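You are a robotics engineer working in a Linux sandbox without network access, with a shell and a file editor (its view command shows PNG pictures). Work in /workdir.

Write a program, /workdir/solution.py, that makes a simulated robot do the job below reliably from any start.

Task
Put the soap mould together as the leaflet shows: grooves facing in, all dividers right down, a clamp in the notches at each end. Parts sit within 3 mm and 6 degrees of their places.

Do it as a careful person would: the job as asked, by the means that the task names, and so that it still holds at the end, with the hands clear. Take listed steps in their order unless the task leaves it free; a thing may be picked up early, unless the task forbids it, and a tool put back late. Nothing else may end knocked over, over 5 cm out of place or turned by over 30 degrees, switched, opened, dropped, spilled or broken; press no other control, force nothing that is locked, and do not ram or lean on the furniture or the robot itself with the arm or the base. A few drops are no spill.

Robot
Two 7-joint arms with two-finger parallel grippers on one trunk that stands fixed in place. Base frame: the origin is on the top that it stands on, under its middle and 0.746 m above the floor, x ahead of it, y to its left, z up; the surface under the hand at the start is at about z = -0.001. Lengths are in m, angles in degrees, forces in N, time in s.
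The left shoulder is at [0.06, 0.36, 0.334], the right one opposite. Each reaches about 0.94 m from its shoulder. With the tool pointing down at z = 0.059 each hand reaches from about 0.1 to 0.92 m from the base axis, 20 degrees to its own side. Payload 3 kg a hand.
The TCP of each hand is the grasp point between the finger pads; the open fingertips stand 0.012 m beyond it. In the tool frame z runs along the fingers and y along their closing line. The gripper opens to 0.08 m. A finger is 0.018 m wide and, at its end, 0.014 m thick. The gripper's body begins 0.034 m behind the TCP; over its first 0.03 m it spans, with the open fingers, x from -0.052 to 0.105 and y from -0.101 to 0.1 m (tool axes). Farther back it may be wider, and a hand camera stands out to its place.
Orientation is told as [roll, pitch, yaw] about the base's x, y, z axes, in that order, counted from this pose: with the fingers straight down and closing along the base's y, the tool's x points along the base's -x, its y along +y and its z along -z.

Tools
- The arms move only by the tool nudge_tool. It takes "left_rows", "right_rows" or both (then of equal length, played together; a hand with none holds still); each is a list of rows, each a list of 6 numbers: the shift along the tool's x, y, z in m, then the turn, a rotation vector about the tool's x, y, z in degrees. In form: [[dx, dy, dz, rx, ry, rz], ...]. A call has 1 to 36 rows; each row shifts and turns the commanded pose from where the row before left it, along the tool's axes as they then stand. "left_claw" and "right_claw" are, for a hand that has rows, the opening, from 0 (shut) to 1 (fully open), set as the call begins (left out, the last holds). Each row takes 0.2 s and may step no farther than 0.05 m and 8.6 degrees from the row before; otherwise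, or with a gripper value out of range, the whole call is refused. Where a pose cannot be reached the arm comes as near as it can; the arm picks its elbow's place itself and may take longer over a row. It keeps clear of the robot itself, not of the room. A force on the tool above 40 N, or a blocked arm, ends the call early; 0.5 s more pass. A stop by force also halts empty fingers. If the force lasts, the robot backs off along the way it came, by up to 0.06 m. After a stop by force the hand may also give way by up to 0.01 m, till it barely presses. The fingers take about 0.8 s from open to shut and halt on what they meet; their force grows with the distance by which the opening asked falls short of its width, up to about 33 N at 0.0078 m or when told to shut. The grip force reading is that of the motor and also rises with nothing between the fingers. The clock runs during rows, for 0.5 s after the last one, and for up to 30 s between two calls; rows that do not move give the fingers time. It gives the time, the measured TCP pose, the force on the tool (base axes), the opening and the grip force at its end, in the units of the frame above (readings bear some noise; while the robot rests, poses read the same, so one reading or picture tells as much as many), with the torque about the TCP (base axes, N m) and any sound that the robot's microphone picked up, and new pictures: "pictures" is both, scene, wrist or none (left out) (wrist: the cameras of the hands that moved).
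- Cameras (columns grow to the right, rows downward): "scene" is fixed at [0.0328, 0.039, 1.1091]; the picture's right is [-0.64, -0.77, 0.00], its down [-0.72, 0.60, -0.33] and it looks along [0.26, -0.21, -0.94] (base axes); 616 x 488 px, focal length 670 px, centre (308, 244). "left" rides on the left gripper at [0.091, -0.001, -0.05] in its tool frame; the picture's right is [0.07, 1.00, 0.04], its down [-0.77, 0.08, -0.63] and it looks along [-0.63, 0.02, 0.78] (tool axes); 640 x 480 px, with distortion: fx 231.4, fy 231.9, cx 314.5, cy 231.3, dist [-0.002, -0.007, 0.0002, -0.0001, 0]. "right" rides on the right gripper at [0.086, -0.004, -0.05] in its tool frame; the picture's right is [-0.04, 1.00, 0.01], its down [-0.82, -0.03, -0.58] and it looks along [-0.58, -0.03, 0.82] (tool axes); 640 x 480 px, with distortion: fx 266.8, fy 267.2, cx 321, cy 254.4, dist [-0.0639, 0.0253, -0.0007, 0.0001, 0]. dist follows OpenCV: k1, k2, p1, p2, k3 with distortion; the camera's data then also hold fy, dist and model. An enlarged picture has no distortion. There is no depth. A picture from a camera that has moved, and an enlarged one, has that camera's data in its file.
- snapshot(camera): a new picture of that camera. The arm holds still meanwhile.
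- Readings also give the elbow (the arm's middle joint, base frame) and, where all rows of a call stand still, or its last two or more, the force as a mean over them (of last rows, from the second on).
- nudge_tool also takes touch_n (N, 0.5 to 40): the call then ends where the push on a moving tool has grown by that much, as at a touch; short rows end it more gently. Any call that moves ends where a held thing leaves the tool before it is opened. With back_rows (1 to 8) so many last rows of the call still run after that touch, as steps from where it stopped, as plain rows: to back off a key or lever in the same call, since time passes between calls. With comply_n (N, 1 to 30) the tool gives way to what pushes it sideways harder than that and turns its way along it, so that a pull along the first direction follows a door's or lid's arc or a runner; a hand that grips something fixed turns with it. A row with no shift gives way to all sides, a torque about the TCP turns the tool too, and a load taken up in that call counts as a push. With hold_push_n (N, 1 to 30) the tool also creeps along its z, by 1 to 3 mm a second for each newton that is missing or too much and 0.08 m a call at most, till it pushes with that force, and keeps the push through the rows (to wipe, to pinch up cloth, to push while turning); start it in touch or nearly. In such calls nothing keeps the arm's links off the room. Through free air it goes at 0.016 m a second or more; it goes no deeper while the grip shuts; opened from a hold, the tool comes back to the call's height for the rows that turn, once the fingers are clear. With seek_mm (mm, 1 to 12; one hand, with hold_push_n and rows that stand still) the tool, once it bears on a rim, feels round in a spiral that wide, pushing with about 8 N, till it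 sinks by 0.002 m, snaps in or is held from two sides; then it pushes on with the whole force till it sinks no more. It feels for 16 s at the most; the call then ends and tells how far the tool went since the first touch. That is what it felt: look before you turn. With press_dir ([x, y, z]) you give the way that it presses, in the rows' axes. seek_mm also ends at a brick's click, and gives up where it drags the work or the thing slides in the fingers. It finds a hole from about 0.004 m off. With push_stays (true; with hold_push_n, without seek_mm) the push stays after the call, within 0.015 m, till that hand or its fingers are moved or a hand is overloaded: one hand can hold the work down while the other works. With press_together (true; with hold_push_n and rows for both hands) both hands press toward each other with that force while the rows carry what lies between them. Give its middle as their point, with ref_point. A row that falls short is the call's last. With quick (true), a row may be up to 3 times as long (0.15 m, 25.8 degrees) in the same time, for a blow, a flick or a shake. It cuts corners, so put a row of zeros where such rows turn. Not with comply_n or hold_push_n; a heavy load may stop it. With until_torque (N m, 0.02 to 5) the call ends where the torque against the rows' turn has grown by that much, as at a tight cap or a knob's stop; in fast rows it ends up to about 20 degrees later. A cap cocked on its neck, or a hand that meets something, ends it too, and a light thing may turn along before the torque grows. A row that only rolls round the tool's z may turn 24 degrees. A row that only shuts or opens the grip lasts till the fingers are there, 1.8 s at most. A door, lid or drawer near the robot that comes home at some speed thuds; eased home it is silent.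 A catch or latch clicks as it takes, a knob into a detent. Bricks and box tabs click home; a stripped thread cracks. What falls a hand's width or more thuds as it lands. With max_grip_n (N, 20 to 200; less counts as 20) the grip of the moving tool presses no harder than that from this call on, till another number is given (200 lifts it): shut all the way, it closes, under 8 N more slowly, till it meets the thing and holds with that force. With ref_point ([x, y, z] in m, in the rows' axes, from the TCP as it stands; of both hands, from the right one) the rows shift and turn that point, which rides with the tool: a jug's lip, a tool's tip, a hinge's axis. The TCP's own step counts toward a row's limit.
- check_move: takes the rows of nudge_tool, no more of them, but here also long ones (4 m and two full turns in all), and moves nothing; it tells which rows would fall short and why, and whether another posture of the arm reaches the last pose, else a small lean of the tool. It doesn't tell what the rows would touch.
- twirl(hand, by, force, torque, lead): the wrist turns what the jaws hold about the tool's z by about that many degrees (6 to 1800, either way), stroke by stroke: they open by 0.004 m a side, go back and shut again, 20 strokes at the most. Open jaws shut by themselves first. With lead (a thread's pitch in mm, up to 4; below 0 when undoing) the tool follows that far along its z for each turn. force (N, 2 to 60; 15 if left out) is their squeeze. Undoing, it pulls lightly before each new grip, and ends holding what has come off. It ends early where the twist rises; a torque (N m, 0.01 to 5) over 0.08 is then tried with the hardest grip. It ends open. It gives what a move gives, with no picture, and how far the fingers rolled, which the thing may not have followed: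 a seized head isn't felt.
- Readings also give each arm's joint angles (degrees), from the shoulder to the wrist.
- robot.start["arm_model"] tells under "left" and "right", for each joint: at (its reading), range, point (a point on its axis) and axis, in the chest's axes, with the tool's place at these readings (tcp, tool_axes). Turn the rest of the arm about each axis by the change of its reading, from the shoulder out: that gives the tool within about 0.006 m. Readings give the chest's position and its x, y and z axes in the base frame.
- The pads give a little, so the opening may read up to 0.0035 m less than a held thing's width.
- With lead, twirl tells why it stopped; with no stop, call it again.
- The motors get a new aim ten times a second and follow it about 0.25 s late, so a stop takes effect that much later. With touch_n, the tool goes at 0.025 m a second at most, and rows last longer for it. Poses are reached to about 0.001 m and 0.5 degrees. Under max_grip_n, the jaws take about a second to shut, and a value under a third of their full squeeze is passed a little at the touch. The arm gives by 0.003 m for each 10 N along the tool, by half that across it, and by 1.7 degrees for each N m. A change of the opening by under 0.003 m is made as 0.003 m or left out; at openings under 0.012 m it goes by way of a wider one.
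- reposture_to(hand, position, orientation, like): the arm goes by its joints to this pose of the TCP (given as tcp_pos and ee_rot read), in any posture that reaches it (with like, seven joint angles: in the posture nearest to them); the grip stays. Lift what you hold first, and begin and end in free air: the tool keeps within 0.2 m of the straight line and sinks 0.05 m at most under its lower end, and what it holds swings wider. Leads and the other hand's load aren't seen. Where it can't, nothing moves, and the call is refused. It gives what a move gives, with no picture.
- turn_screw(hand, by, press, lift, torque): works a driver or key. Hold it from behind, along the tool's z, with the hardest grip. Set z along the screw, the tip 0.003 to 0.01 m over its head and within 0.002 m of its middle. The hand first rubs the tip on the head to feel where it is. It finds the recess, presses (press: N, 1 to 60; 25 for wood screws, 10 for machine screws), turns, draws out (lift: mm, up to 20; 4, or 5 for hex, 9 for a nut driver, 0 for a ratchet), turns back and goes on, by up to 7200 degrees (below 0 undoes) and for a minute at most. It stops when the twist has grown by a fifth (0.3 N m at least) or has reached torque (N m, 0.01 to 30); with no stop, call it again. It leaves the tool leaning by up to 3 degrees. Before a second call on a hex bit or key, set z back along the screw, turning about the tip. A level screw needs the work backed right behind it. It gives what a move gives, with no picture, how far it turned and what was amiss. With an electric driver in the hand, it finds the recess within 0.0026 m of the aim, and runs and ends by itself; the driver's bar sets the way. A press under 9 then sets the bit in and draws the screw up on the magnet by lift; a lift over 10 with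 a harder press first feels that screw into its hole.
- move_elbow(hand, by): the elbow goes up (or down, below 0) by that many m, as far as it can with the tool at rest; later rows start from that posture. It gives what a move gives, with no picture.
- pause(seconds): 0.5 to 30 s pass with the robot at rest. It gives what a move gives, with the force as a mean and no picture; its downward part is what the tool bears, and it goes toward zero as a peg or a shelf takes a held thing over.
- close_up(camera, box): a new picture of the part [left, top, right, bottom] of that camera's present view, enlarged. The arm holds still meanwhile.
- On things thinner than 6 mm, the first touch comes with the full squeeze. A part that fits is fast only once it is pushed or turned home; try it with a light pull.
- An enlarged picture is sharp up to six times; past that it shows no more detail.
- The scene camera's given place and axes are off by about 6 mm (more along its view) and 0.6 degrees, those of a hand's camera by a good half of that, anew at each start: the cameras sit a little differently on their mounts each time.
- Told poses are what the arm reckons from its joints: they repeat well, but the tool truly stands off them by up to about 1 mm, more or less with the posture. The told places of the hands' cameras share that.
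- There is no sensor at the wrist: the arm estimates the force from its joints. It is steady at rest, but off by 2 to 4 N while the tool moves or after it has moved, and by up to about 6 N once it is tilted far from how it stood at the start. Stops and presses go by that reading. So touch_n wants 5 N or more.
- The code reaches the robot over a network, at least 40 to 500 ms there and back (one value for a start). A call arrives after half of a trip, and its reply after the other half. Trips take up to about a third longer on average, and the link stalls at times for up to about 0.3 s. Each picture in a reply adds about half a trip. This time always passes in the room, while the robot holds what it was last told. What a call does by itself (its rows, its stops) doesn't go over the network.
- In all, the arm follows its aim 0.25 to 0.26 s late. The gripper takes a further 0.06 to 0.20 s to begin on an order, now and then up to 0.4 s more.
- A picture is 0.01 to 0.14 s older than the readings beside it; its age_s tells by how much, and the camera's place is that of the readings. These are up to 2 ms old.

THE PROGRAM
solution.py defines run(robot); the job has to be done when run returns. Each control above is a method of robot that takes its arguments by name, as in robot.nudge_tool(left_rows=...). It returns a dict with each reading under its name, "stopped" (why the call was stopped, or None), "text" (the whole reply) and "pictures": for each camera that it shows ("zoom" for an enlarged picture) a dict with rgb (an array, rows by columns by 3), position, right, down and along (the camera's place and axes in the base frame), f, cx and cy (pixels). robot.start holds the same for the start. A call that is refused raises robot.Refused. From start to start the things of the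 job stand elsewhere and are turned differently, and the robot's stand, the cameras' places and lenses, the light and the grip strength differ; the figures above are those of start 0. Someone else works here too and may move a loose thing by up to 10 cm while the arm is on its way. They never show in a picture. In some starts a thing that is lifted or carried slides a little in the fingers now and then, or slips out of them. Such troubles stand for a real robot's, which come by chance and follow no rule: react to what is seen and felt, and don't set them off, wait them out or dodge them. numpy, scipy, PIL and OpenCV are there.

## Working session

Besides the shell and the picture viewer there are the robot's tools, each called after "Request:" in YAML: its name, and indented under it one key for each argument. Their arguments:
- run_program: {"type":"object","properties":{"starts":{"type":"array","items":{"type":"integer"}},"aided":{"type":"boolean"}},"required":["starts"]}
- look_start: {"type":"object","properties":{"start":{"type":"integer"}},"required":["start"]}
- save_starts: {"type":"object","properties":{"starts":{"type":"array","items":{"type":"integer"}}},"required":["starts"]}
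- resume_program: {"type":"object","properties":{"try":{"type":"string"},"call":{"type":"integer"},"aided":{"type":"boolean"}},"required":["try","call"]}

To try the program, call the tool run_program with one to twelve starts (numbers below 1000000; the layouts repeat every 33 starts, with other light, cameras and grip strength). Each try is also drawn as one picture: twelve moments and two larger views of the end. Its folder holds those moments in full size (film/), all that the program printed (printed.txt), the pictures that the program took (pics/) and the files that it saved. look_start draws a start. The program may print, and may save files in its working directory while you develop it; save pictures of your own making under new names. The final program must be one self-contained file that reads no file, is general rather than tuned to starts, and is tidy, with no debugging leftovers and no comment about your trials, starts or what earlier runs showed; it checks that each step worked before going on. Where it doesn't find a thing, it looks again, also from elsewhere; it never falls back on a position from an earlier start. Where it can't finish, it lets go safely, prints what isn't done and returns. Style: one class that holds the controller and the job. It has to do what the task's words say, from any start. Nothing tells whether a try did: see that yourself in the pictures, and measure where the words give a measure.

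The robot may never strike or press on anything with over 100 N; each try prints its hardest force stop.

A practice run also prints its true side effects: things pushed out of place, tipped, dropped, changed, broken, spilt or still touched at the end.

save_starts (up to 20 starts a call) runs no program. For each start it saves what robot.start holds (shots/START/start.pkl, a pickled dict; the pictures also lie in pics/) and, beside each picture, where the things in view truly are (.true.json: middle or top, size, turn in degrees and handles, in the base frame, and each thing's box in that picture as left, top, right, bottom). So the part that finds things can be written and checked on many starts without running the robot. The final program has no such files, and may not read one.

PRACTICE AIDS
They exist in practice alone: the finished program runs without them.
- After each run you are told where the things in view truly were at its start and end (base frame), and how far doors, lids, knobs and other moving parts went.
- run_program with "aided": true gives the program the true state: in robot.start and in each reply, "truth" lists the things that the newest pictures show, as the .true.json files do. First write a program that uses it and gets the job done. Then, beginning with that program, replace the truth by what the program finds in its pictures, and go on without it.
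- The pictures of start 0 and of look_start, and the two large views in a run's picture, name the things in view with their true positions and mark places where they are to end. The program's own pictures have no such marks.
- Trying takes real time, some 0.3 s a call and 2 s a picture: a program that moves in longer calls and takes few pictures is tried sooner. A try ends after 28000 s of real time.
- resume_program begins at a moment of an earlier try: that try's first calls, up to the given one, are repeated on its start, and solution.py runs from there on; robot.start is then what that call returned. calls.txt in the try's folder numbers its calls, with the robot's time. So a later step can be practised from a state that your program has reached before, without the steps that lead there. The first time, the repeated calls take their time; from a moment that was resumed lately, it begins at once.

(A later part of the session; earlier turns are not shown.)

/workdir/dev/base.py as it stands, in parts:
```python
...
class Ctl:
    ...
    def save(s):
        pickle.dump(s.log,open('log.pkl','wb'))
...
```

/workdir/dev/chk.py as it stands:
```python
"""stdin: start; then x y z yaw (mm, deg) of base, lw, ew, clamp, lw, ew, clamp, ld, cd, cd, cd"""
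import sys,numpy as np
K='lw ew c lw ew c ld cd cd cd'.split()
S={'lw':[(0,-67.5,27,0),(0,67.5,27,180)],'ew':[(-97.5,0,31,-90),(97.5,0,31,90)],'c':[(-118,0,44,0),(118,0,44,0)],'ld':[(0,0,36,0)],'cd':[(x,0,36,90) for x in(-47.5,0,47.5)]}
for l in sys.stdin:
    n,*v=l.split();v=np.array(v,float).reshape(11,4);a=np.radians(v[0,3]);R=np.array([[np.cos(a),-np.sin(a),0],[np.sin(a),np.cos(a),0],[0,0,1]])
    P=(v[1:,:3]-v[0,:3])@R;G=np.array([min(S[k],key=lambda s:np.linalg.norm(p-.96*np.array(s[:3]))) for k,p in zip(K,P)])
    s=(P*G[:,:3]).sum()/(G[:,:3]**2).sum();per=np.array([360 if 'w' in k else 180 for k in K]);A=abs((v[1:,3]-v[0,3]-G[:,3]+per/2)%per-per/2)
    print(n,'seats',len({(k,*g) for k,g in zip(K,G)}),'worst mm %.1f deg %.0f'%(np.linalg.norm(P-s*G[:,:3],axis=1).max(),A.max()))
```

Request:
run_program:
  starts: [1002,1003,1004,1005,1006,1007]

```text
start 1002: the program ran to its end; ended at 959 s after 632 calls; force stops 0; side effects: none; picture: runs/040_start1002/film.png
truly, at the start (base frame, m): soap mould base middle [0.301, 0.094, 0.013], turned -91.0 degrees; long wall middle [0.336, 0.378, 0.027], turned 96.0 degrees; end wall middle [0.287, -0.078, 0.023], turned -1.0 degrees; mould clamp middle [0.308, -0.252, 0.016], turned 97.0 degrees; long wall middle [0.28, 0.382, 0.027], turned -91.0 degrees; end wall middle [0.286, -0.115, 0.023], turned -2.0 degrees; mould clamp middle [0.239, -0.345, 0.006], turned -131.0 degrees; long divider middle [0.376, 0.371, 0.028], turned -91.0 degrees; cross divider middle [0.286, -0.15, 0.028], turned -1.0 degrees; cross divider middle [0.301, -0.177, 0.027], turned -4.0 degrees; cross divider middle [0.284, -0.217, 0.028], turned -1.0 degrees; mould leaflet middle [0.551, 0.088, 0.126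], turned -91.0 degrees; carboy pump middle [0.952, 0.014, 0.255], slid to -0.0 (shut 0.0, open 0.03); rechargeable lantern middle [0.867, -0.531, 0.218], turned -109.0 degrees; mould parts board middle [0.319, 0.093, 0.004], turned -91.0 degrees
truly, at the end (base frame, m): soap mould base middle [0.3, 0.1, 0.013], turned -91.0 degrees; long wall middle [0.238, 0.102, 0.038], turned -91.0 degrees; end wall middle [0.298, 0.01, 0.042], turned -1.0 degrees; mould clamp middle [0.298, -0.009, 0.054], turned -91.0 degrees; long wall middle [0.363, 0.1, 0.038], turned 89.0 degrees; end wall middle [0.303, 0.191, 0.042], turned 179.0 degrees; mould clamp middle [0.302, 0.21, 0.054], turned -91.0 degrees; long divider middle [0.3, 0.101, 0.046], turned 89.0 degrees; cross divider middle [0.301, 0.101, 0.046], turned 179.0 degrees; cross divider middle [0.302, 0.145, 0.046], turned 179.0 degrees; cross divider middle [0.299, 0.057, 0.046], turned 179.0 degrees
truly, parts that move: carboy pump slides from 0 (shut) to 30 (open) mm: -0 at the start, -0 to -0 on the way, -0 at the end; emergency lamp crank turns from 0 (shut) to 360 (open) degrees: 0 at the start, 0 to 0 on the way, 0 at the end
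The mould is put together.

start 1003: the program ran to its end; ended at 690 s after 596 calls; force stops 0; side effects: none; picture: runs/040_start1003/film.png
truly, at the start (base frame, m): soap mould base middle [0.266, 0.016, 0.009], turned -5.0 degrees; long wall middle [0.339, 0.232, 0.024], turned 82.0 degrees; end wall middle [0.247, -0.217, 0.02], turned -8.0 degrees; mould clamp middle [0.222, -0.405, 0.014], turned 98.0 degrees; long wall middle [0.294, 0.238, 0.024], turned -98.0 degrees; end wall middle [0.241, -0.253, 0.02], turned 172.0 degrees; mould clamp middle [0.214, -0.509, 0.009], turned 131.0 degrees; long divider middle [0.39, 0.215, 0.025], turned -98.0 degrees; cross divider middle [0.237, -0.288, 0.025], turned -8.0 degrees; cross divider middle [0.232, -0.32, 0.025], turned -8.0 degrees; cross divider middle [0.227, -0.353, 0.025], turned -8.0 degrees; mould leaflet middle [0.528, -0.087, 0.124], turned -99.0 degrees; carboy pump middle [0.911, -0.187, 0.253], slid to -0.0 (shut 0.0, open 0.03); mould parts board middle [0.298, -0.052, 0.002], turned -98.0 degrees
truly, at the end (base frame, m): soap mould base middle [0.267, 0.017, 0.009], turned -5.0 degrees; long wall middle [0.272, 0.079, 0.034], turned 175.0 degrees; end wall middle [0.356, 0.009, 0.039], turned 85.0 degrees; mould clamp middle [0.375, 0.007, 0.051], turned 175.0 degrees; long wall middle [0.261, -0.045, 0.034], turned -5.0 degrees; end wall middle [0.177, 0.025, 0.037], turned -95.0 degrees; mould clamp middle [0.158, 0.026, 0.049], turned 175.0 degrees; long divider middle [0.267, 0.016, 0.042], turned 175.0 degrees; cross divider middle [0.31, 0.013, 0.043], turned 85.0 degrees; cross divider middle [0.223, 0.021, 0.042], turned -95.0 degrees; cross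 divider middle [0.267, 0.017, 0.042], turned 85.0 degrees; lantern button middle [0.714, -0.704, 0.156], slid to -0.0 (shut 0.0, open 0.005); rechargeable lantern middle [0.768, -0.713, 0.223], turned -100.0 degrees
truly, parts that move: carboy pump slides from 0 (shut) to 30 (open) mm: -0 at the start, -0 to -0 on the way, -0 at the end; lantern button slides from 0 (shut) to 5 (open) mm: -0 at the start, -0 to -0 on the way, -0 at the end; emergency lamp crank turns from 0 (shut) to 360 (open) degrees: 0 at the start, 0 to 0 on the way, 0 at the end
The mould is put together.

start 1004: the program ran to its end; ended at 660 s after 541 calls; force stops 0; side effects: none; picture: runs/040_start1004/film.png
truly, at the start (base frame, m): soap mould base middle [0.321, 0.052, 0.015], turned -79.0 degrees; long wall middle [0.316, 0.332, 0.029], turned 95.0 degrees; end wall middle [0.332, -0.115, 0.025], turned 8.0 degrees; mould clamp middle [0.36, -0.305, 0.018], turned 110.0 degrees; long wall middle [0.248, 0.337, 0.029], turned -82.0 degrees; end wall middle [0.337, -0.152, 0.025], turned -172.0 degrees; mould clamp middle [0.38, -0.374, 0.013], turned -45.0 degrees; long divider middle [0.347, 0.342, 0.029], turned -82.0 degrees; cross divider middle [0.342, -0.186, 0.029], turned 8.0 degrees; cross divider middle [0.347, -0.219, 0.029], turned 8.0 degrees; cross divider middle [0.351, -0.252, 0.029], turned 8.0 degrees; mould leaflet middle [0.564, 0.092, 0.128], turned -82.0 degrees; carboy pump middle [0.942, 0.108, 0.257], slid to -0.0 (shut 0.0, open 0.03); mould parts board middle [0.335, 0.059, 0.006], turned -82.0 degrees
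truly, at the end (base frame, m): soap mould base middle [0.321, 0.052, 0.015], turned -79.0 degrees; long wall middle [0.259, 0.039, 0.04], turned -79.0 degrees; end wall middle [0.338, -0.037, 0.043], turned 11.0 degrees; mould clamp middle [0.342, -0.055, 0.055], turned -79.0 degrees; long wall middle [0.382, 0.064, 0.04], turned 101.0 degrees; end wall middle [0.303, 0.14, 0.043], turned -169.0 degrees; mould clamp middle [0.3, 0.159, 0.055], turned -79.0 degrees; long divider middle [0.321, 0.051, 0.048], turned -79.0 degrees; cross divider middle [0.312, 0.094, 0.048], turned -169.0 degrees; cross divider middle [0.32, 0.051, 0.048], turned -169.0 degrees; cross divider middle [0.329, 0.008, 0.048], turned 11.0 degrees
truly, parts that move: carboy pump slides from 0 (shut) to 30 (open) mm: -0 at the start, -0 to -0 on the way, -0 at the end
The mould is put together.

start 1005: the program ran to its end; ended at 907 s after 628 calls; force stops 0; side effects: none; picture: runs/040_start1005/film.png
truly, at the start (base frame, m): soap mould base middle [0.306, -0.025, 0.018], turned -82.0 degrees; long wall middle [0.27, 0.276, 0.032], turned -81.0 degrees; end wall middle [0.313, -0.181, 0.029], turned 9.0 degrees; mould clamp middle [0.355, -0.347, 0.022], turned 107.0 degrees; long wall middle [0.225, 0.269, 0.032], turned -81.0 degrees; end wall middle [0.318, -0.217, 0.029], turned -171.0 degrees; mould clamp middle [0.287, -0.441, 0.017], turned 103.0 degrees; long divider middle [0.32, 0.274, 0.033], turned -81.0 degrees; cross divider middle [0.324, -0.252, 0.033], turned 9.0 degrees; cross divider middle [0.329, -0.284, 0.033], turned 9.0 degrees; cross divider middle [0.334, -0.317, 0.033], turned 9.0 degrees; mould leaflet middle [0.549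, 0.014, 0.132], turned -80.0 degrees; mould parts board middle [0.314, -0.007, 0.01], turned -81.0 degrees
truly, at the end (base frame, m): soap mould base middle [0.306, -0.025, 0.018], turned -82.0 degrees; long wall middle [0.368, -0.015, 0.043], turned 98.0 degrees; end wall middle [0.319, -0.114, 0.047], turned 8.0 degrees; mould clamp middle [0.291, 0.084, 0.059], turned 98.0 degrees; long wall middle [0.244, -0.033, 0.043], turned -82.0 degrees; end wall middle [0.294, 0.065, 0.047], turned -172.0 degrees; mould clamp middle [0.321, -0.132, 0.059], turned 98.0 degrees; long divider middle [0.306, -0.024, 0.052], turned -82.0 degrees; cross divider middle [0.3, 0.019, 0.052], turned -172.0 degrees; cross divider middle [0.306, -0.024, 0.052], turned -172.0 degrees; cross divider middle [0.312, -0.067, 0.052], turned 8.0 degrees
truly, parts that move: lantern button slides from 0 (shut) to 5 (open) mm: -0 at the start, -0 to -0 on the way, -0 at the end
Mishap: the long wall has slipped out of the fingers
Mishap: the long wall has slipped out of the fingers
The mould is put together.

start 1006: the program ran to its end; ended at 688 s after 555 calls; force stops 0; side effects: none; picture: runs/040_start1006/film.png
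truly, at the start (base frame, m): soap mould base middle [0.292, -0.034, 0.015], turned -171.0 degrees; long wall middle [0.271, 0.291, 0.031], turned 98.0 degrees; end wall middle [0.312, -0.2, 0.027], turned 8.0 degrees; mould clamp middle [0.352, -0.387, 0.02], turned 92.0 degrees; long wall middle [0.221, 0.284, 0.031], turned -82.0 degrees; end wall middle [0.318, -0.239, 0.027], turned -172.0 degrees; mould clamp middle [0.355, -0.495, 0.015], turned -115.0 degrees; long divider middle [0.328, 0.29, 0.032], turned -82.0 degrees; cross divider middle [0.323, -0.276, 0.032], turned 8.0 degrees; cross divider middle [0.328, -0.311, 0.032], turned 8.0 degrees; cross divider middle [0.333, -0.347, 0.032], turned 8.0 degrees; mould leaflet middle [0.544, 0.02, 0.128], turned -82.0 degrees; mould parts board middle [0.315, -0.014, 0.007], turned -82.0 degrees
truly, at the end (base frame, m): soap mould base middle [0.292, -0.034, 0.015], turned -171.0 degrees; long wall middle [0.28, 0.032, 0.042], turned -171.0 degrees; end wall middle [0.196, -0.05, 0.045], turned -81.0 degrees; mould clamp middle [0.407, -0.015, 0.06], turned 9.0 degrees; long wall middle [0.303, -0.1, 0.042], turned 9.0 degrees; end wall middle [0.387, -0.019, 0.047], turned 99.0 degrees; mould clamp middle [0.175, -0.053, 0.058], turned 10.0 degrees; long divider middle [0.291, -0.034, 0.051], turned 9.0 degrees; cross divider middle [0.337, -0.027, 0.051], turned 100.0 degrees; cross divider middle [0.245, -0.042, 0.05], turned -80.0 degrees; cross divider middle [0.291, -0.035, 0.051], turned 100.0 degrees
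truly, parts that move: carboy pump slides from 0 (shut) to 30 (open) mm: -0 at the start, -0 to -0 on the way, -0 at the end
The mould is put together.

start 1007: the program ran to its end; ended at 696 s after 573 calls; force stops 0; side effects: none; picture: runs/040_start1007/film.png
truly, at the start (base frame, m): soap mould base middle [0.329, -0.094, 0.013], turned -78.0 degrees; long wall middle [0.282, 0.207, 0.028], turned 102.0 degrees; end wall middle [0.352, -0.275, 0.024], turned 13.0 degrees; mould clamp middle [0.409, -0.471, 0.017], turned -61.0 degrees; long wall middle [0.235, 0.197, 0.028], turned -78.0 degrees; end wall middle [0.367, -0.312, 0.024], turned -168.0 degrees; mould clamp middle [0.416, -0.585, 0.007], turned 96.0 degrees; long divider middle [0.338, 0.21, 0.029], turned -68.0 degrees; cross divider middle [0.374, -0.347, 0.029], turned 12.0 degrees; cross divider middle [0.382, -0.382, 0.029], turned 12.0 degrees; cross divider middle [0.39, -0.416, 0.029], turned 12.0 degrees; mould leaflet middle [0.574, -0.04, 0.125], turned -78.0 degrees; carboy pump middle [0.969, 0.002, 0.255], slid to -0.0 (shut 0.0, open 0.03); mould parts board middle [0.348, -0.09, 0.004], turned -78.0 degrees
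truly, at the end (base frame, m): soap mould base middle [0.329, -0.094, 0.013], turned -78.0 degrees; long wall middle [0.394, -0.08, 0.04], turned 102.0 degrees; end wall middle [0.349, -0.188, 0.044], turned 12.0 degrees; mould clamp middle [0.353, -0.208, 0.057], turned 102.0 degrees; long wall middle [0.264, -0.109, 0.04], turned -78.0 degrees; end wall middle [0.308, -0.001, 0.044], turned -168.0 degrees; mould clamp middle [0.304, 0.018, 0.057], turned 102.0 degrees; long divider middle [0.329, -0.095, 0.049], turned -78.0 degrees; cross divider middle [0.338, -0.14, 0.049], turned -168.0 degrees; cross divider middle [0.319, -0.049, 0.049], turned 12.0 degrees; cross divider middle [0.329, -0.095, 0.049], turned 12.0 degrees
truly, parts that move: carboy pump slides from 0 (shut) to 30 (open) mm: -0 at the start, -0 to -0 on the way, -0 at the end
Mishap: the clamp has slipped out of the fingers
The mould is put together.
```

```bash
cd /workdir && python dev/chk.py <<'E'
1002 300 100 13 -91 238 102 38 -91 298 10 42 -1 298 -9 54 -91 363 100 38 89 303 191 42 179 302 210 54 -91 300 101 46 89 301 101 46 179 302 145 46 179 299 57 46 179
1003 267 17 9 -5 272 79 34 175 356 9 39 85 375 7 51 175 261 -45 34 -5 177 25 37 -95 158 26 49 175 267 16 42 175 310 13 43 85 223 21 42 -95 267 17 42 85
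1004 321 52 15 -79 259 39 40 -79 338 -37 43 11 342 -55 55 -79 382 64 40 101 303 140 43 -169 300 159 55 -79 321 51 48 -79 312 94 48 -169 320 51 48 -169 329 8 48 11
1005 306 -25 18 -82 368 -15 43 98 319 -114 47 8 291 84 59 98 244 -33 43 -82 294 65 47 -172 321 -132 59 98 306 -24 52 -82 300 19 52 -172 306 -24 52 -172 312 -67 52 8
1006 292 -34 15 -171 280 32 42 -171 196 -50 45 -81 407 -15 60 9 303 -100 42 9 387 -19 47 99 175 -53 58 10 291 -34 51 9 337 -27 51 100 245 -42 50 -80 291 -35 51 100
1007 329 -94 13 -78 394 -80 40 102 349 -188 44 12 353 -208 57 102 264 -109 40 -78 308 -1 44 -168 304 18 57 102 329 -95 49 -78 338 -140 49 -168 319 -49 49 12 329 -95 49 12
E
cd runs/039_start1001; ls pics | grep png | awk -F_ '$1>=455 && $1<=530' | tr '\n' ' '; sed -n 1,60p /workdir/src/h_job.py
```

```text
1002 seats 10 worst mm 1.6 deg 0
1003 seats 10 worst mm 1.6 deg 0
1004 seats 10 worst mm 1.4 deg 0
1005 seats 10 worst mm 1.7 deg 0
1006 seats 10 worst mm 1.7 deg 1
1007 seats 10 worst mm 2.0 deg 0
455_zoom.png 456_zoom.png 457_zoom.png 459_zoom.png 460_zoom.png 461_zoom.png 462_zoom.png 467_zoom.png 468_zoom.png 469_zoom.png 470_zoom.png 476_zoom.png 487_zoom.png 489_zoom.png 492_zoom.png 495_zoom.png 498_zoom.png 501_zoom.png 503_zoom.png 505_zoom.png 507_zoom.png 509_zoom.png 512_zoom.png 515_zoom.png 517_zoom.png 526_zoom.png 527_zoom.png 528_zoom.png 529_zoom.png     # ---------------------------------------------------------------- the job

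    def forget(self, part):
        self.leads.append(where(part)[:3, 3])
        self.lost_course = where(part)[:3, 0]
        self.things.remove(part)

    def relocate(self, pictures, before):
        """Seeks the mould by its base and by a long wall; unless it is found, it keeps the poses it had before."""
        mould, lines, was, places = self.mould(), self.lines(pictures, 0.002), before[0], [self.base.local]
        for thing in [self.base] + self.seated("long wall")[:1]:
            guesses = self.guesses(thing.kind, lines, pictures, True) @ inv(thing.way if thing.seat else np.eye(4))
            for place in guesses[abs(guesses[:, 2, 3] - was[2, 3]) < 0.013][:5]:
                yaw = (heading(place) - heading(was) + 90) % 180 - 90
                places.append(pose(*place[:2, 3], was[2, 3], yaw=yaw) @ frame(np.zeros(3), was[:3, :3]))
        self.base.slack = slack((6, 3, 1.5), (0.4, 0.4, 1))
        place_all(mould, before)
        self.choose(pictures, mould, places)
        self.fit(pictures, mould)
        if sum(thing.evidence for thing in mould) < 10:
            for thing, local in zip(mould, before):
                thing.local, thing.quality, thing.seen = local, 0, 1

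    def update(self, pictures):
        """Checks the known things against new pictures, and searches these for the missing ones."""
        parts = [thing for thing in self.things if thing.kind in COUNT and thing not in self.held.values()]
        before = [thing.local for thing in self.mould()]
        for thing in parts + [self.base]:
            thing.slack = slack((1, 1, 1.5), (1.5, 0.7, 0.5))
        self.fit(pictures, [self.base] + parts)
        dbg('update', dsave(self, 'update', pictures), len(pictures), ' '.join(f'{t.kind[:6]}:{t.quality * 100:.0f}/{t.seen:.0f}' for t in [self.base] + parts if t.seen))  #DBG
        if self.base.seen > 60 and not self.mould_fits(0.55):
            self.relocate(pictures, before)
        for part in [part for part in parts if not part.seat or self.mould_fits()]:
            if part.seen > 30 and part.quality < 0.42:
                self.forget(part)
        for upright in (True, False):
            if any(self.missing().values()):
                self.find(pictures, self.missing(), upright)
        for thing in self.things:
            if thing.kind in COUNT and thing not in self.held.values():
                self.note_seat(thing)

    def review(self, points):
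        """Looks at a place from several sides."""
        free = [hand for hand in HANDS if not self.held[hand]]
        hand = min(free, key=lambda hand: abs(norm((points.mean(0) - SHOULDER[hand])[:2]) - 0.4))
        pictures = []
        for azimuth, elevation in ((90, 50), (140, 55), (180, 50), (220, 60), (270, 60), (0, 80)):
            if self.take_vantage(hand, points, azimuth * SIDE[hand], elevation, 0.26):
                pictures += self.shoot(hand, [self.box_around(hand, points, 0.02)])
        if pictures:
            self.update(pictures)

    def recover(self):
        """After a mishap: gets the hands clear, and looks how things stand now."""
        for hand in HANDS:
            self.rise(hand, 0.18)
            if not self.held[hand]:
                self.glide(hand, rest=1, opening=FULL_OPENING)
```

```bash
cd /workdir && python - <<'E'
from PIL import Image, ImageDraw
import glob
names=[476,487,489,492,495,498]
W,H=420,315
sheet=Image.new('RGB',(W*3,H*2))
for i,n in enumerate(names):
    im=Image.open(f'runs/039_start1001/pics/{n}_zoom.png').convert('RGB');im.thumbnail((W,H))
    ImageDraw.Draw(im).text((3,3),str(n),fill=(255,255,0))
    sheet.paste(im,((i%3)*W,(i//3)*H))
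sheet.save('/tmp/s1001.png')
E
```

```text
(no output)
```

View /tmp/s1001.png

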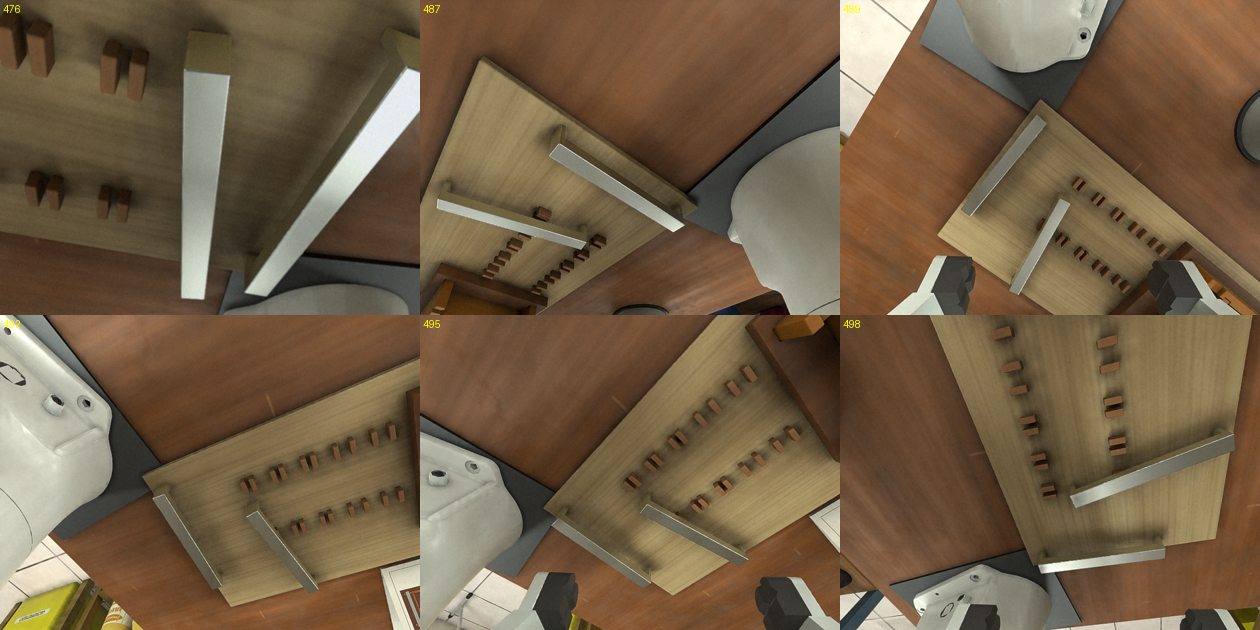

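Request:
run_program:
  starts: [1008,1009,1010,1011,1012,1013]

```text
start 1008: the program ran to its end; ended at 1005 s after 650 calls; force stops 0; side effects: none; picture: runs/041_start1008/film.png
truly, at the start (base frame, m): soap mould base middle [0.262, -0.075, 0.014], turned -91.0 degrees; long wall middle [0.278, 0.239, 0.028], turned 89.0 degrees; end wall middle [0.241, -0.241, 0.024], turned 0.0 degrees; mould clamp middle [0.259, -0.43, 0.018], turned 101.0 degrees; long wall middle [0.229, 0.239, 0.028], turned -91.0 degrees; end wall middle [0.24, -0.28, 0.024], turned 179.0 degrees; mould clamp middle [0.236, -0.537, 0.012], turned -151.0 degrees; long divider middle [0.333, 0.228, 0.029], turned -91.0 degrees; cross divider middle [0.24, -0.316, 0.029], turned -1.0 degrees; cross divider middle [0.239, -0.351, 0.029], turned -1.0 degrees; cross divider middle [0.239, -0.386, 0.029], turned -1.0 degrees; mould leaflet middle [0.505, -0.066, 0.126], turned -91.0 degrees; mould parts board middle [0.273, -0.062, 0.005], turned -91.0 degrees; carboy pump middle [0.892, -0.113, 0.255], slid to -0.0 (shut 0.0, open 0.03)
truly, at the end (base frame, m): soap mould base middle [0.262, -0.075, 0.014], turned -91.0 degrees; long wall middle [0.196, -0.074, 0.04], turned -91.0 degrees; end wall middle [0.26, -0.17, 0.044], turned -1.0 degrees; mould clamp middle [0.259, -0.19, 0.057], turned 89.0 degrees; long wall middle [0.327, -0.077, 0.04], turned 89.0 degrees; end wall middle [0.264, 0.019, 0.044], turned 179.0 degrees; mould clamp middle [0.265, 0.039, 0.057], turned -91.0 degrees; long divider middle [0.262, -0.076, 0.049], turned -91.0 degrees; cross divider middle [0.261, -0.121, 0.049], turned 179.0 degrees; cross divider middle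 [0.263, -0.03, 0.049], turned -1.0 degrees; cross divider middle [0.262, -0.076, 0.049], turned -1.0 degrees
truly, parts that move: carboy pump slides from 0 (shut) to 30 (open) mm: -0 at the start, -0 to -0 on the way, -0 at the end; lantern button slides from 0 (shut) to 5 (open) mm: -0 at the start, -0 to -0 on the way, -0 at the end
Mishap: the long wall has slipped out of the fingers
Mishap: the clamp has slipped out of the fingers
The mould is put together.

start 1009: the program ran to its end; ended at 736 s after 620 calls; force stops 0; side effects: none; picture: runs/041_start1009/film.png
truly, at the start (base frame, m): soap mould base middle [0.286, -0.046, 0.013], turned 176.0 degrees; long wall middle [0.295, 0.312, 0.029], turned 95.0 degrees; end wall middle [0.306, -0.177, 0.025], turned 5.0 degrees; mould clamp middle [0.299, -0.376, 0.013], turned 95.0 degrees; long wall middle [0.246, 0.308, 0.029], turned -85.0 degrees; end wall middle [0.309, -0.217, 0.025], turned -175.0 degrees; mould clamp middle [0.312, -0.475, 0.013], turned -168.0 degrees; long divider middle [0.352, 0.307, 0.03], turned -85.0 degrees; cross divider middle [0.312, -0.253, 0.03], turned 5.0 degrees; cross divider middle [0.324, -0.282, 0.03], turned 5.0 degrees; cross divider middle [0.318, -0.324, 0.03], turned 5.0 degrees; mould leaflet middle [0.551, 0.026, 0.126], turned -85.0 degrees; mould parts board middle [0.32, 0.007, 0.005], turned -85.0 degrees; carboy pump middle [0.936, 0.007, 0.255], slid to -0.0 (shut 0.0, open 0.03); lantern button middle [0.884, -0.57, 0.157], slid to -0.0 (shut 0.0, open 0.005)
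truly, at the end (base frame, m): soap mould base middle [0.286, -0.046, 0.013], turned 176.0 degrees; long wall middle [0.291, 0.02, 0.04], turned 176.0 degrees; end wall middle [0.382, -0.054, 0.044], turned 86.0 degrees; mould clamp middle [0.17, -0.038, 0.055], turned -4.0 degrees; long wall middle [0.281, -0.113, 0.039], turned -4.0 degrees; end wall middle [0.19, -0.04, 0.042], turned -94.0 degrees; mould clamp middle [0.402, -0.055, 0.058], turned 176.0 degrees; long divider middle [0.286, -0.047, 0.048], turned 176.0 degrees; cross divider middle [0.286, -0.047, 0.048], turned 86.0 degrees; cross divider middle [0.24, -0.043, 0.048], turned 86.0 degrees; cross divider middle [0.332, -0.05, 0.049], turned 86.0 degrees
truly, parts that move: carboy pump slides from 0 (shut) to 30 (open) mm: -0 at the start, -0 to -0 on the way, -0 at the end; lantern button slides from 0 (shut) to 5 (open) mm: -0 at the start, -0 to -0 on the way, -0 at the end
Mishap: the cross divider has slipped out of the fingers
The mould is put together.

start 1010: the program ran to its end; ended at 682 s after 577 calls; force stops 0; side effects: none; picture: runs/041_start1010/film.png
truly, at the start (base frame, m): soap mould base middle [0.3, -0.026, 0.015], turned -75.0 degrees; long wall middle [0.276, 0.277, 0.03], turned 100.0 degrees; end wall middle [0.329, -0.208, 0.026], turned 10.0 degrees; mould clamp middle [0.319, -0.433, 0.014], turned -107.0 degrees; end wall middle [0.336, -0.247, 0.026], turned -170.0 degrees; mould clamp middle [0.382, -0.519, 0.009], turned 82.0 degrees; long divider middle [0.34, 0.278, 0.031], turned -81.0 degrees; cross divider middle [0.342, -0.283, 0.031], turned 10.0 degrees; cross divider middle [0.348, -0.318, 0.031], turned 10.0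 degrees; cross divider middle [0.354, -0.353, 0.031], turned 10.0 degrees; mould leaflet middle [0.556, 0.015, 0.127], turned -80.0 degrees; mould parts board middle [0.328, -0.024, 0.006], turned -80.0 degrees
truly, at the end (base frame, m): soap mould base middle [0.3, -0.026, 0.015], turned -75.0 degrees; long wall middle [0.364, -0.009, 0.042], turned 105.0 degrees; end wall middle [0.324, -0.119, 0.046], turned 15.0 degrees; mould clamp middle [0.269, 0.086, 0.059], turned -75.0 degrees; long wall middle [0.236, -0.043, 0.042], turned -75.0 degrees; end wall middle [0.275, 0.067, 0.046], turned -165.0 degrees; mould clamp middle [0.33, -0.138, 0.059], turned 105.0 degrees; long divider middle [0.3, -0.026, 0.051], turned 105.0 degrees; cross divider middle [0.312, -0.071, 0.051], turned -165.0 degrees; cross divider middle [0.3, -0.026, 0.051], turned 15.0 degrees; cross divider middle [0.288, 0.018, 0.051], turned 15.0 degrees
truly, parts that move: carboy pump slides from 0 (shut) to 30 (open) mm: -0 at the start, -0 to -0 on the way, -0 at the end
Mishap: the cross divider has not stayed in its place
The mould is put together.

start 1011: the program ran to its end; ended at 688 s after 555 calls; force stops 0; side effects: none; picture: runs/041_start1011/film.png
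truly, at the start (base frame, m): soap mould base middle [0.317, 0.108, 0.011], turned -94.0 degrees; long wall middle [0.348, 0.405, 0.026], turned 87.0 degrees; end wall middle [0.291, -0.078, 0.022], turned -3.0 degrees; long wall middle [0.299, 0.408, 0.026], turned -93.0 degrees; end wall middle [0.288, -0.118, 0.022], turned 177.0 degrees; mould clamp middle [0.281, -0.363, 0.01], turned -176.0 degrees; long divider middle [0.403, 0.392, 0.027], turned -93.0 degrees; cross divider middle [0.286, -0.154, 0.027], turned -3.0 degrees; cross divider middle [0.284, -0.189, 0.027], turned -3.0 degrees; cross divider middle [0.282, -0.225, 0.027], turned -3.0 degrees; mould leaflet middle [0.562, 0.088, 0.123], turned -93.0 degrees; lantern button middle [0.792, -0.51, 0.156], slid to -0.0 (shut 0.0, open 0.005); rechargeable lantern middle [0.84, -0.54, 0.225], turned -122.0 degrees; carboy pump middle [0.954, -0.002, 0.252], slid to -0.0 (shut 0.0, open 0.03); mould parts board middle [0.331, 0.101, 0.002], turned -93.0 degrees
truly, at the end (base frame, m): soap mould base middle [0.317, 0.108, 0.011], turned -94.0 degrees; long wall middle [0.383, 0.104, 0.037], turned 86.0 degrees; end wall middle [0.311, 0.013, 0.041], turned -4.0 degrees; mould clamp middle [0.326, 0.225, 0.054], turned 86.0 degrees; long wall middle [0.251, 0.114, 0.037], turned -94.0 degrees; end wall middle [0.325, 0.205, 0.041], turned 176.0 degrees; mould clamp middle [0.309, -0.007, 0.054], turned 86.0 degrees; long divider middle [0.318, 0.109, 0.046], turned 86.0 degrees; cross divider middle [0.318, 0.109, 0.046], turned 176.0 degrees; cross divider middle [0.314, 0.063, 0.046], turned -4.0 degrees; cross divider middle [0.321, 0.155, 0.046], turned -4.0 degrees
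truly, parts that move: lantern button slides from 0 (shut) to 5 (open) mm: -0 at the start, -0 to -0 on the way, -0 at the end; carboy pump slides from 0 (shut) to 30 (open) mm: -0 at the start, -0 to -0 on the way, -0 at the end; emergency lamp crank turns from 0 (shut) to 360 (open) degrees: 0 at the start, 0 to 0 on the way, 0 at the end
The mould is put together.

start 1012: the program ran to its end; ended at 754 s after 611 calls; force stops 0; side effects: none; picture: runs/041_start1012/film.png
truly, at the start (base frame, m): soap mould base middle [0.274, 0.054, 0.011], turned 4.0 degrees; long wall middle [0.345, 0.322, 0.027], turned -102.0 degrees; end wall middle [0.275, -0.143, 0.023], turned -4.0 degrees; mould clamp middle [0.264, -0.348, 0.016], turned 102.0 degrees; long wall middle [0.289, 0.335, 0.027], turned -94.0 degrees; end wall middle [0.272, -0.181, 0.023], turned 176.0 degrees; mould clamp middle [0.28, -0.404, 0.011], turned 105.0 degrees; cross divider middle [0.269, -0.217, 0.028], turned -4.0 degrees; cross divider middle [0.267, -0.251, 0.028], turned -4.0 degrees; cross divider middle [0.264, -0.286, 0.028], turned -4.0 degrees; mould leaflet middle [0.553, -0.013, 0.125], turned -94.0 degrees; mould parts board middle [0.316, 0.033, 0.003], turned -94.0 degrees; carboy pump middle [0.937, -0.082, 0.254], slid to -0.0 (shut 0.0, open 0.03); rechargeable lantern middle [0.899, -0.615, 0.217], turned -37.0 degrees; emergency lamp crank middle [0.792, -0.782, 0.179], turned to 0.0 degrees (shut 0.0, open 360.0)
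truly, at the end (base frame, m): soap mould base middle [0.274, 0.056, 0.011], turned 4.0 degrees; long wall middle [0.268, 0.12, 0.037], turned -176.0 degrees; end wall middle [0.368, 0.062, 0.042], turned 95.0 degrees; mould clamp middle [0.386, 0.064, 0.055], turned 5.0 degrees; long wall middle [0.279, -0.009, 0.037], turned 4.0 degrees; end wall middle [0.18, 0.048, 0.04], turned -85.0 degrees; mould clamp middle [0.16, 0.047, 0.052], turned -176.0 degrees; long divider middle [0.273, 0.055, 0.046], turned 4.0 degrees; cross divider middle [0.319, 0.059, 0.046], turned 95.0 degrees; cross divider middle [0.228, 0.052, 0.045], turned -85.0 degrees; cross divider middle [0.274, 0.055, 0.046], turned -85.0 degrees
truly, parts that move: carboy pump slides from 0 (shut) to 30 (open) mm: -0 at the start, -0 to -0 on the way, -0 at the end; emergency lamp crank turns from 0 (shut) to 360 (open) degrees: 0 at the start, 0 to 0 on the way, 0 at the end
The mould is put together.

start 1013: the program ran to its end; ended at 891 s after 560 calls; force stops 0; side effects: none; picture: runs/041_start1013/film.png
truly, at the start (base frame, m): soap mould base middle [0.283, -0.068, 0.014], turned -92.0 degrees; long wall middle [0.289, 0.236, 0.028], turned 97.0 degrees; end wall middle [0.316, -0.232, 0.024], turned 7.0 degrees; mould clamp middle [0.357, -0.436, 0.018], turned -111.0 degrees; long wall middle [0.242, 0.231, 0.028], turned -83.0 degrees; end wall middle [0.32, -0.269, 0.024], turned -173.0 degrees; mould clamp middle [0.281, -0.484, 0.013], turned 100.0 degrees; long divider middle [0.343, 0.233, 0.029], turned -83.0 degrees; cross divider middle [0.325, -0.304, 0.029], turned 7.0 degrees; cross divider middle [0.329, -0.338, 0.029], turned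 7.0 degrees; cross divider middle [0.333, -0.372, 0.029], turned 7.0 degrees; mould leaflet middle [0.553, -0.027, 0.127], turned -83.0 degrees; carboy pump middle [0.938, -0.03, 0.256], slid to -0.0 (shut 0.0, open 0.03); mould parts board middle [0.323, -0.055, 0.005], turned -83.0 degrees
truly, at the end (base frame, m): soap mould base middle [0.283, -0.068, 0.014], turned -92.0 degrees; long wall middle [0.347, -0.07, 0.04], turned 88.0 degrees; end wall middle [0.28, -0.16, 0.043], turned -2.0 degrees; mould clamp middle [0.287, 0.044, 0.056], turned 88.0 degrees; long wall middle [0.22, -0.066, 0.04], turned -92.0 degrees; end wall middle [0.287, 0.024, 0.043], turned 178.0 degrees; mould clamp middle [0.279, -0.179, 0.056], turned 89.0 degrees; long divider middle [0.283, -0.068, 0.048], turned -92.0 degrees; cross divider middle [0.284, -0.068, 0.048], turned -2.0 degrees; cross divider middle [0.282, -0.113, 0.048], turned 178.0 degrees; cross divider middle [0.285, -0.023, 0.048], turned 179.0 degrees
truly, parts that move: carboy pump slides from 0 (shut) to 30 (open) mm: -0 at the start, -0 to -0 on the way, -0 at the end
The mould is put together.
```

```bash
cd /workdir && python dev/chk.py <<'E'
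1008 262 -75 14 -91 196 -74 40 -91 260 -170 44 -1 259 -190 57 89 327 -77 40 89 264 19 44 179 265 39 57 -91 262 -76 49 -91 261 -121 49 179 263 -30 49 -1 262 -76 49 -1
1009 286 -46 13 176 291 20 40 176 382 -54 44 86 170 -38 55 -4 281 -113 39 -4 190 -40 42 -94 402 -55 58 176 286 -47 48 176 286 -47 48 86 240 -43 48 86 332 -50 49 86
1010 300 -26 15 -75 364 -9 42 105 324 -119 46 15 269 86 59 -75 236 -43 42 -75 275 67 46 -165 330 -138 59 105 300 -26 51 105 312 -71 51 -165 300 -26 51 15 288 18 51 15
1011 317 108 11 -94 383 104 37 86 311 13 41 -4 326 225 54 86 251 114 37 -94 325 205 41 176 309 -7 54 86 318 109 46 86 318 109 46 176 314 63 46 -4 321 155 46 -4
1012 274 56 11 4 268 120 37 -176 368 62 42 95 386 64 55 5 279 -9 37 4 180 48 40 -85 160 47 52 -176 273 55 46 4 319 59 46 95 228 52 45 -85 274 55 46 -85
1013 283 -68 14 -92 347 -70 40 88 280 -160 43 -2 287 44 56 88 220 -66 40 -92 287 24 43 178 279 -179 56 89 283 -68 48 -92 284 -68 48 -2 282 -113 48 178 285 -23 48 179
E
```

```text
1008 seats 10 worst mm 1.2 deg 0
1009 seats 10 worst mm 1.9 deg 0
1010 seats 10 worst mm 1.3 deg 0
1011 seats 10 worst mm 2.0 deg 0
1012 seats 10 worst mm 2.1 deg 1
1013 seats 10 worst mm 1.0 deg 1
```

Request:
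run_program:
  starts: [1014,1015,1016,1017,1018]

```text
start 1014: the program ran to its end; ended at 637 s after 552 calls; force stops 0; side effects: none; picture: runs/042_start1014/film.png
truly, at the start (base frame, m): soap mould base middle [0.311, -0.018, 0.015], turned -83.0 degrees; long wall middle [0.272, 0.289, 0.03], turned 99.0 degrees; end wall middle [0.316, -0.18, 0.026], turned 9.0 degrees; mould clamp middle [0.333, -0.364, 0.019], turned -85.0 degrees; long wall middle [0.225, 0.282, 0.03], turned -81.0 degrees; end wall middle [0.321, -0.217, 0.026], turned -171.0 degrees; mould clamp middle [0.306, -0.424, 0.014], turned -73.0 degrees; long divider middle [0.327, 0.288, 0.031], turned -81.0 degrees; cross divider middle [0.327, -0.252, 0.031], turned 9.0 degrees; cross divider middle [0.332, -0.287, 0.031], turned 8.0 degrees; cross divider middle [0.337, -0.32, 0.031], turned 9.0 degrees; mould leaflet middle [0.546, 0.034, 0.128], turned -81.0 degrees; carboy pump middle [0.931, 0.034, 0.257], slid to -0.0 (shut 0.0, open 0.03); drinking water carboy middle [0.889, 0.022, -0.035], turned -73.0 degrees; mould parts board middle [0.317, -0.002, 0.006], turned -81.0 degrees
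truly, at the end (base frame, m): soap mould base middle [0.311, -0.019, 0.015], turned -83.0 degrees; long wall middle [0.247, -0.026, 0.041], turned -83.0 degrees; end wall middle [0.322, -0.11, 0.045], turned 7.0 degrees; mould clamp middle [0.325, -0.129, 0.057], turned -83.0 degrees; long wall middle [0.375, -0.01, 0.041], turned 97.0 degrees; end wall middle [0.299, 0.074, 0.045], turned -173.0 degrees; mould clamp middle [0.297, 0.093, 0.057], turned -83.0 degrees; long divider middle [0.31, -0.018, 0.05], turned 97.0 degrees; cross divider middle [0.311, -0.018, 0.05], turned -173.0 degrees; cross divider middle [0.305, 0.026, 0.05], turned 7.0 degrees; cross divider middle [0.316, -0.063, 0.05], turned 7.0 degrees
truly, parts that move: carboy pump slides from 0 (shut) to 30 (open) mm: -0 at the start, -0 to -0 on the way, -0 at the end
The mould is put together.

start 1015: the program ran to its end; ended at 728 s after 586 calls; force stops 0; side effects: none; picture: runs/042_start1015/film.png
truly, at the start (base frame, m): soap mould base middle [0.321, -0.035, 0.011], turned -80.0 degrees; long wall middle [0.283, 0.286, 0.026], turned 100.0 degrees; end wall middle [0.343, -0.198, 0.022], turned 11.0 degrees; mould clamp middle [0.371, -0.396, 0.015], turned -67.0 degrees; long wall middle [0.235, 0.277, 0.026], turned -79.0 degrees; end wall middle [0.351, -0.237, 0.022], turned -169.0 degrees; mould clamp middle [0.411, -0.446, 0.01], turned 90.0 degrees; long divider middle [0.34, 0.286, 0.027], turned -79.0 degrees; cross divider middle [0.357, -0.273, 0.027], turned 11.0 degrees; cross divider middle [0.364, -0.308, 0.027], turned 11.0 degrees; cross divider middle [0.37, -0.343, 0.027], turned 11.0 degrees; mould leaflet middle [0.567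, 0.028, 0.123], turned -79.0 degrees; mould parts board middle [0.339, -0.014, 0.002], turned -79.0 degrees
truly, at the end (base frame, m): soap mould base middle [0.321, -0.035, 0.011], turned -80.0 degrees; long wall middle [0.256, -0.046, 0.038], turned -80.0 degrees; end wall middle [0.304, 0.059, 0.042], turned -170.0 degrees; mould clamp middle [0.3, 0.08, 0.055], turned -79.0 degrees; long wall middle [0.386, -0.023, 0.038], turned 100.0 degrees; end wall middle [0.338, -0.129, 0.042], turned 10.0 degrees; mould clamp middle [0.341, -0.149, 0.055], turned 101.0 degrees; long divider middle [0.321, -0.035, 0.047], turned -80.0 degrees; cross divider middle [0.329, -0.08, 0.047], turned -170.0 degrees; cross divider middle [0.321, -0.035, 0.047], turned -170.0 degrees; cross divider middle [0.312, 0.011, 0.047], turned 10.0 degrees
Mishap: the cross divider has slipped out of the fingers
The mould is put together.

start 1016: the program ran to its end; ended at 598 s after 537 calls; force stops 0; side effects: none; picture: runs/042_start1016/film.png
truly, at the start (base frame, m): soap mould base middle [0.322, -0.139, 0.02], turned -80.0 degrees; long wall middle [0.288, 0.163, 0.035], turned 100.0 degrees; end wall middle [0.345, -0.319, 0.031], turned -169.0 degrees; mould clamp middle [0.369, -0.516, 0.024], turned 90.0 degrees; long wall middle [0.239, 0.154, 0.035], turned -80.0 degrees; end wall middle [0.352, -0.357, 0.031], turned -170.0 degrees; mould clamp middle [0.365, -0.619, 0.019], turned 161.0 degrees; long divider middle [0.346, 0.176, 0.036], turned -84.0 degrees; cross divider middle [0.359, -0.395, 0.036], turned 10.0 degrees; cross divider middle [0.365, -0.431, 0.036], turned 10.0 degrees; cross divider middle [0.371, -0.466, 0.036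], turned 10.0 degrees; mould leaflet middle [0.569, -0.094, 0.132], turned -80.0 degrees; mould parts board middle [0.341, -0.136, 0.011], turned -80.0 degrees
truly, at the end (base frame, m): soap mould base middle [0.322, -0.139, 0.02], turned -80.0 degrees; long wall middle [0.387, -0.127, 0.046], turned 100.0 degrees; end wall middle [0.306, -0.045, 0.05], turned -170.0 degrees; mould clamp middle [0.343, -0.252, 0.063], turned 100.0 degrees; long wall middle [0.257, -0.151, 0.046], turned -80.0 degrees; end wall middle [0.34, -0.233, 0.05], turned 10.0 degrees; mould clamp middle [0.302, -0.026, 0.063], turned 100.0 degrees; long divider middle [0.323, -0.139, 0.055], turned -80.0 degrees; cross divider middle [0.331, -0.184, 0.055], turned 10.0 degrees; cross divider middle [0.314, -0.094, 0.055], turned 10.0 degrees; cross divider middle [0.323, -0.139, 0.055], turned 10.0 degrees
truly, parts that move: carboy pump slides from 0 (shut) to 30 (open) mm: -0 at the start, -0 to -0 on the way, -0 at the end
The mould is put together.

start 1017: the program ran to its end; ended at 811 s after 631 calls; force stops 0; side effects: none; picture: runs/042_start1017/film.png
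truly, at the start (base frame, m): soap mould base middle [0.321, 0.177, 0.019], turned -100.0 degrees; long wall middle [0.39, 0.47, 0.033], turned 80.0 degrees; end wall middle [0.282, 0.002, 0.029], turned -10.0 degrees; mould clamp middle [0.238, -0.169, 0.022], turned -97.0 degrees; long wall middle [0.362, 0.47, 0.033], turned -101.0 degrees; end wall middle [0.275, -0.037, 0.029], turned 170.0 degrees; mould clamp middle [0.26, -0.274, 0.017], turned -60.0 degrees; long divider middle [0.441, 0.452, 0.034], turned -100.0 degrees; cross divider middle [0.269, -0.072, 0.034], turned -10.0 degrees; cross divider middle [0.264, -0.107, 0.034], turned -10.0 degrees; cross divider middle [0.258, -0.141, 0.034], turned -10.0 degrees; mould leaflet middle [0.571, 0.114, 0.131], turned -100.0 degrees; mould parts board middle [0.34, 0.174, 0.009], turned -100.0 degrees
truly, at the end (base frame, m): soap mould base middle [0.321, 0.177, 0.019], turned -100.0 degrees; long wall middle [0.386, 0.166, 0.045], turned 80.0 degrees; end wall middle [0.305, 0.083, 0.049], turned -10.0 degrees; mould clamp middle [0.302, 0.064, 0.061], turned -100.0 degrees; long wall middle [0.257, 0.187, 0.045], turned -100.0 degrees; end wall middle [0.337, 0.27, 0.049], turned 170.0 degrees; mould clamp middle [0.341, 0.289, 0.061], turned -100.0 degrees; long divider middle [0.321, 0.176, 0.054], turned -100.0 degrees; cross divider middle [0.313, 0.132, 0.054], turned -10.0 degrees; cross divider middle [0.329, 0.221, 0.054], turned -10.0 degrees; cross divider middle [0.321, 0.176, 0.054], turned 170.0 degrees; emergency lamp crank middle [0.736, -0.684, 0.186], turned to 0.0 degrees (shut 0.0, open 360.0)
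truly, parts that move: lantern button slides from 0 (shut) to 5 (open) mm: -0 at the start, -0 to -0 on the way, -0 at the end; emergency lamp crank turns from 0 (shut) to 360 (open) degrees: 0 at the start, 0 to 0 on the way, 0 at the end
Mishap: the fingers missed the clamp
The mould is put together.

start 1018: the program ran to its end; ended at 720 s after 604 calls; force stops 0; side effects: none; picture: runs/042_start1018/film.png
truly, at the start (base frame, m): soap mould base middle [0.275, 0.023, 0.013], turned -151.0 degrees; long wall middle [0.291, 0.326, 0.027], turned 94.0 degrees; end wall middle [0.292, -0.152, 0.023], turned 4.0 degrees; mould clamp middle [0.322, -0.335, 0.017], turned 86.0 degrees; long wall middle [0.242, 0.323, 0.027], turned -86.0 degrees; end wall middle [0.294, -0.191, 0.023], turned -176.0 degrees; mould clamp middle [0.266, -0.43, 0.011], turned -161.0 degrees; long divider middle [0.346, 0.32, 0.028], turned -86.0 degrees; cross divider middle [0.296, -0.226, 0.028], turned 4.0 degrees; cross divider middle [0.298, -0.261, 0.028], turned 4.0 degrees; cross divider middle [0.291, -0.302, 0.028], turned -4.0 degrees; mould leaflet middle [0.541, 0.042, 0.125], turned -86.0 degrees; carboy pump middle [0.941, 0.032, 0.254], slid to -0.0 (shut 0.0, open 0.03); lantern button middle [0.881, -0.441, 0.159], slid to -0.0 (shut 0.0, open 0.005); rechargeable lantern middle [0.93, -0.471, 0.229], turned -121.0 degrees; mould parts board middle [0.309, 0.028, 0.004], turned -86.0 degrees
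truly, at the end (base frame, m): soap mould base middle [0.276, 0.022, 0.013], turned -151.0 degrees; long wall middle [0.244, 0.08, 0.039], turned -151.0 degrees; end wall middle [0.193, -0.022, 0.043], turned -61.0 degrees; mould clamp middle [0.375, 0.077, 0.055], turned -151.0 degrees; long wall middle [0.307, -0.035, 0.039], turned 29.0 degrees; end wall middle [0.358, 0.068, 0.043], turned 119.0 degrees; mould clamp middle [0.176, -0.033, 0.055], turned -151.0 degrees; long divider middle [0.276, 0.022, 0.047], turned 29.0 degrees; cross divider middle [0.315, 0.045, 0.047], turned 119.0 degrees; cross divider middle [0.276, 0.023, 0.047], turned -61.0 degrees; cross divider middle [0.236, 0.001, 0.047], turned -61.0 degrees
truly, parts that move: carboy pump slides from 0 (shut) to 30 (open) mm: -0 at the start, -0 to -0 on the way, -0 at the end; lantern button slides from 0 (shut) to 5 (open) mm: -0 at the start, -0 to -0 on the way, -0 at the end; emergency lamp crank turns from 0 (shut) to 360 (open) degrees: 0 at the start, 0 to 0 on the way, 0 at the end
The mould is put together.
```

```bash
cd /workdir && python dev/chk.py <<'E'
1014 311 -19 15 -83 247 -26 41 -83 322 -110 45 7 325 -129 57 -83 375 -10 41 97 299 74 45 -173 297 93 57 -83 310 -18 50 97 311 -18 50 -173 305 26 50 7 316 -63 50 7
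1015 321 -35 11 -80 256 -46 38 -80 304 59 42 -170 300 80 55 -79 386 -23 38 100 338 -129 42 10 341 -149 55 101 321 -35 47 -80 329 -80 47 -170 321 -35 47 -170 312 11 47 10
1016 322 -139 20 -80 387 -127 46 100 306 -45 50 -170 343 -252 63 100 257 -151 46 -80 340 -233 50 10 302 -26 63 100 323 -139 55 -80 331 -184 55 10 314 -94 55 10 323 -139 55 10
1017 321 177 19 -100 386 166 45 80 305 83 49 -10 302 64 61 -100 257 187 45 -100 337 270 49 170 341 289 61 -100 321 176 54 -100 313 132 54 -10 329 221 54 -10 321 176 54 170
1018 276 22 13 -151 244 80 39 -151 193 -22 43 -61 375 77 55 -151 307 -35 39 29 358 68 43 119 176 -33 55 -151 276 22 47 29 315 45 47 119 276 23 47 -61 236 1 47 -61
E
```

```text
1014 seats 10 worst mm 1.6 deg 0
1015 seats 10 worst mm 1.2 deg 1
1016 seats 10 worst mm 1.6 deg 0
1017 seats 10 worst mm 1.4 deg 0
1018 seats 10 worst mm 1.8 deg 0
```

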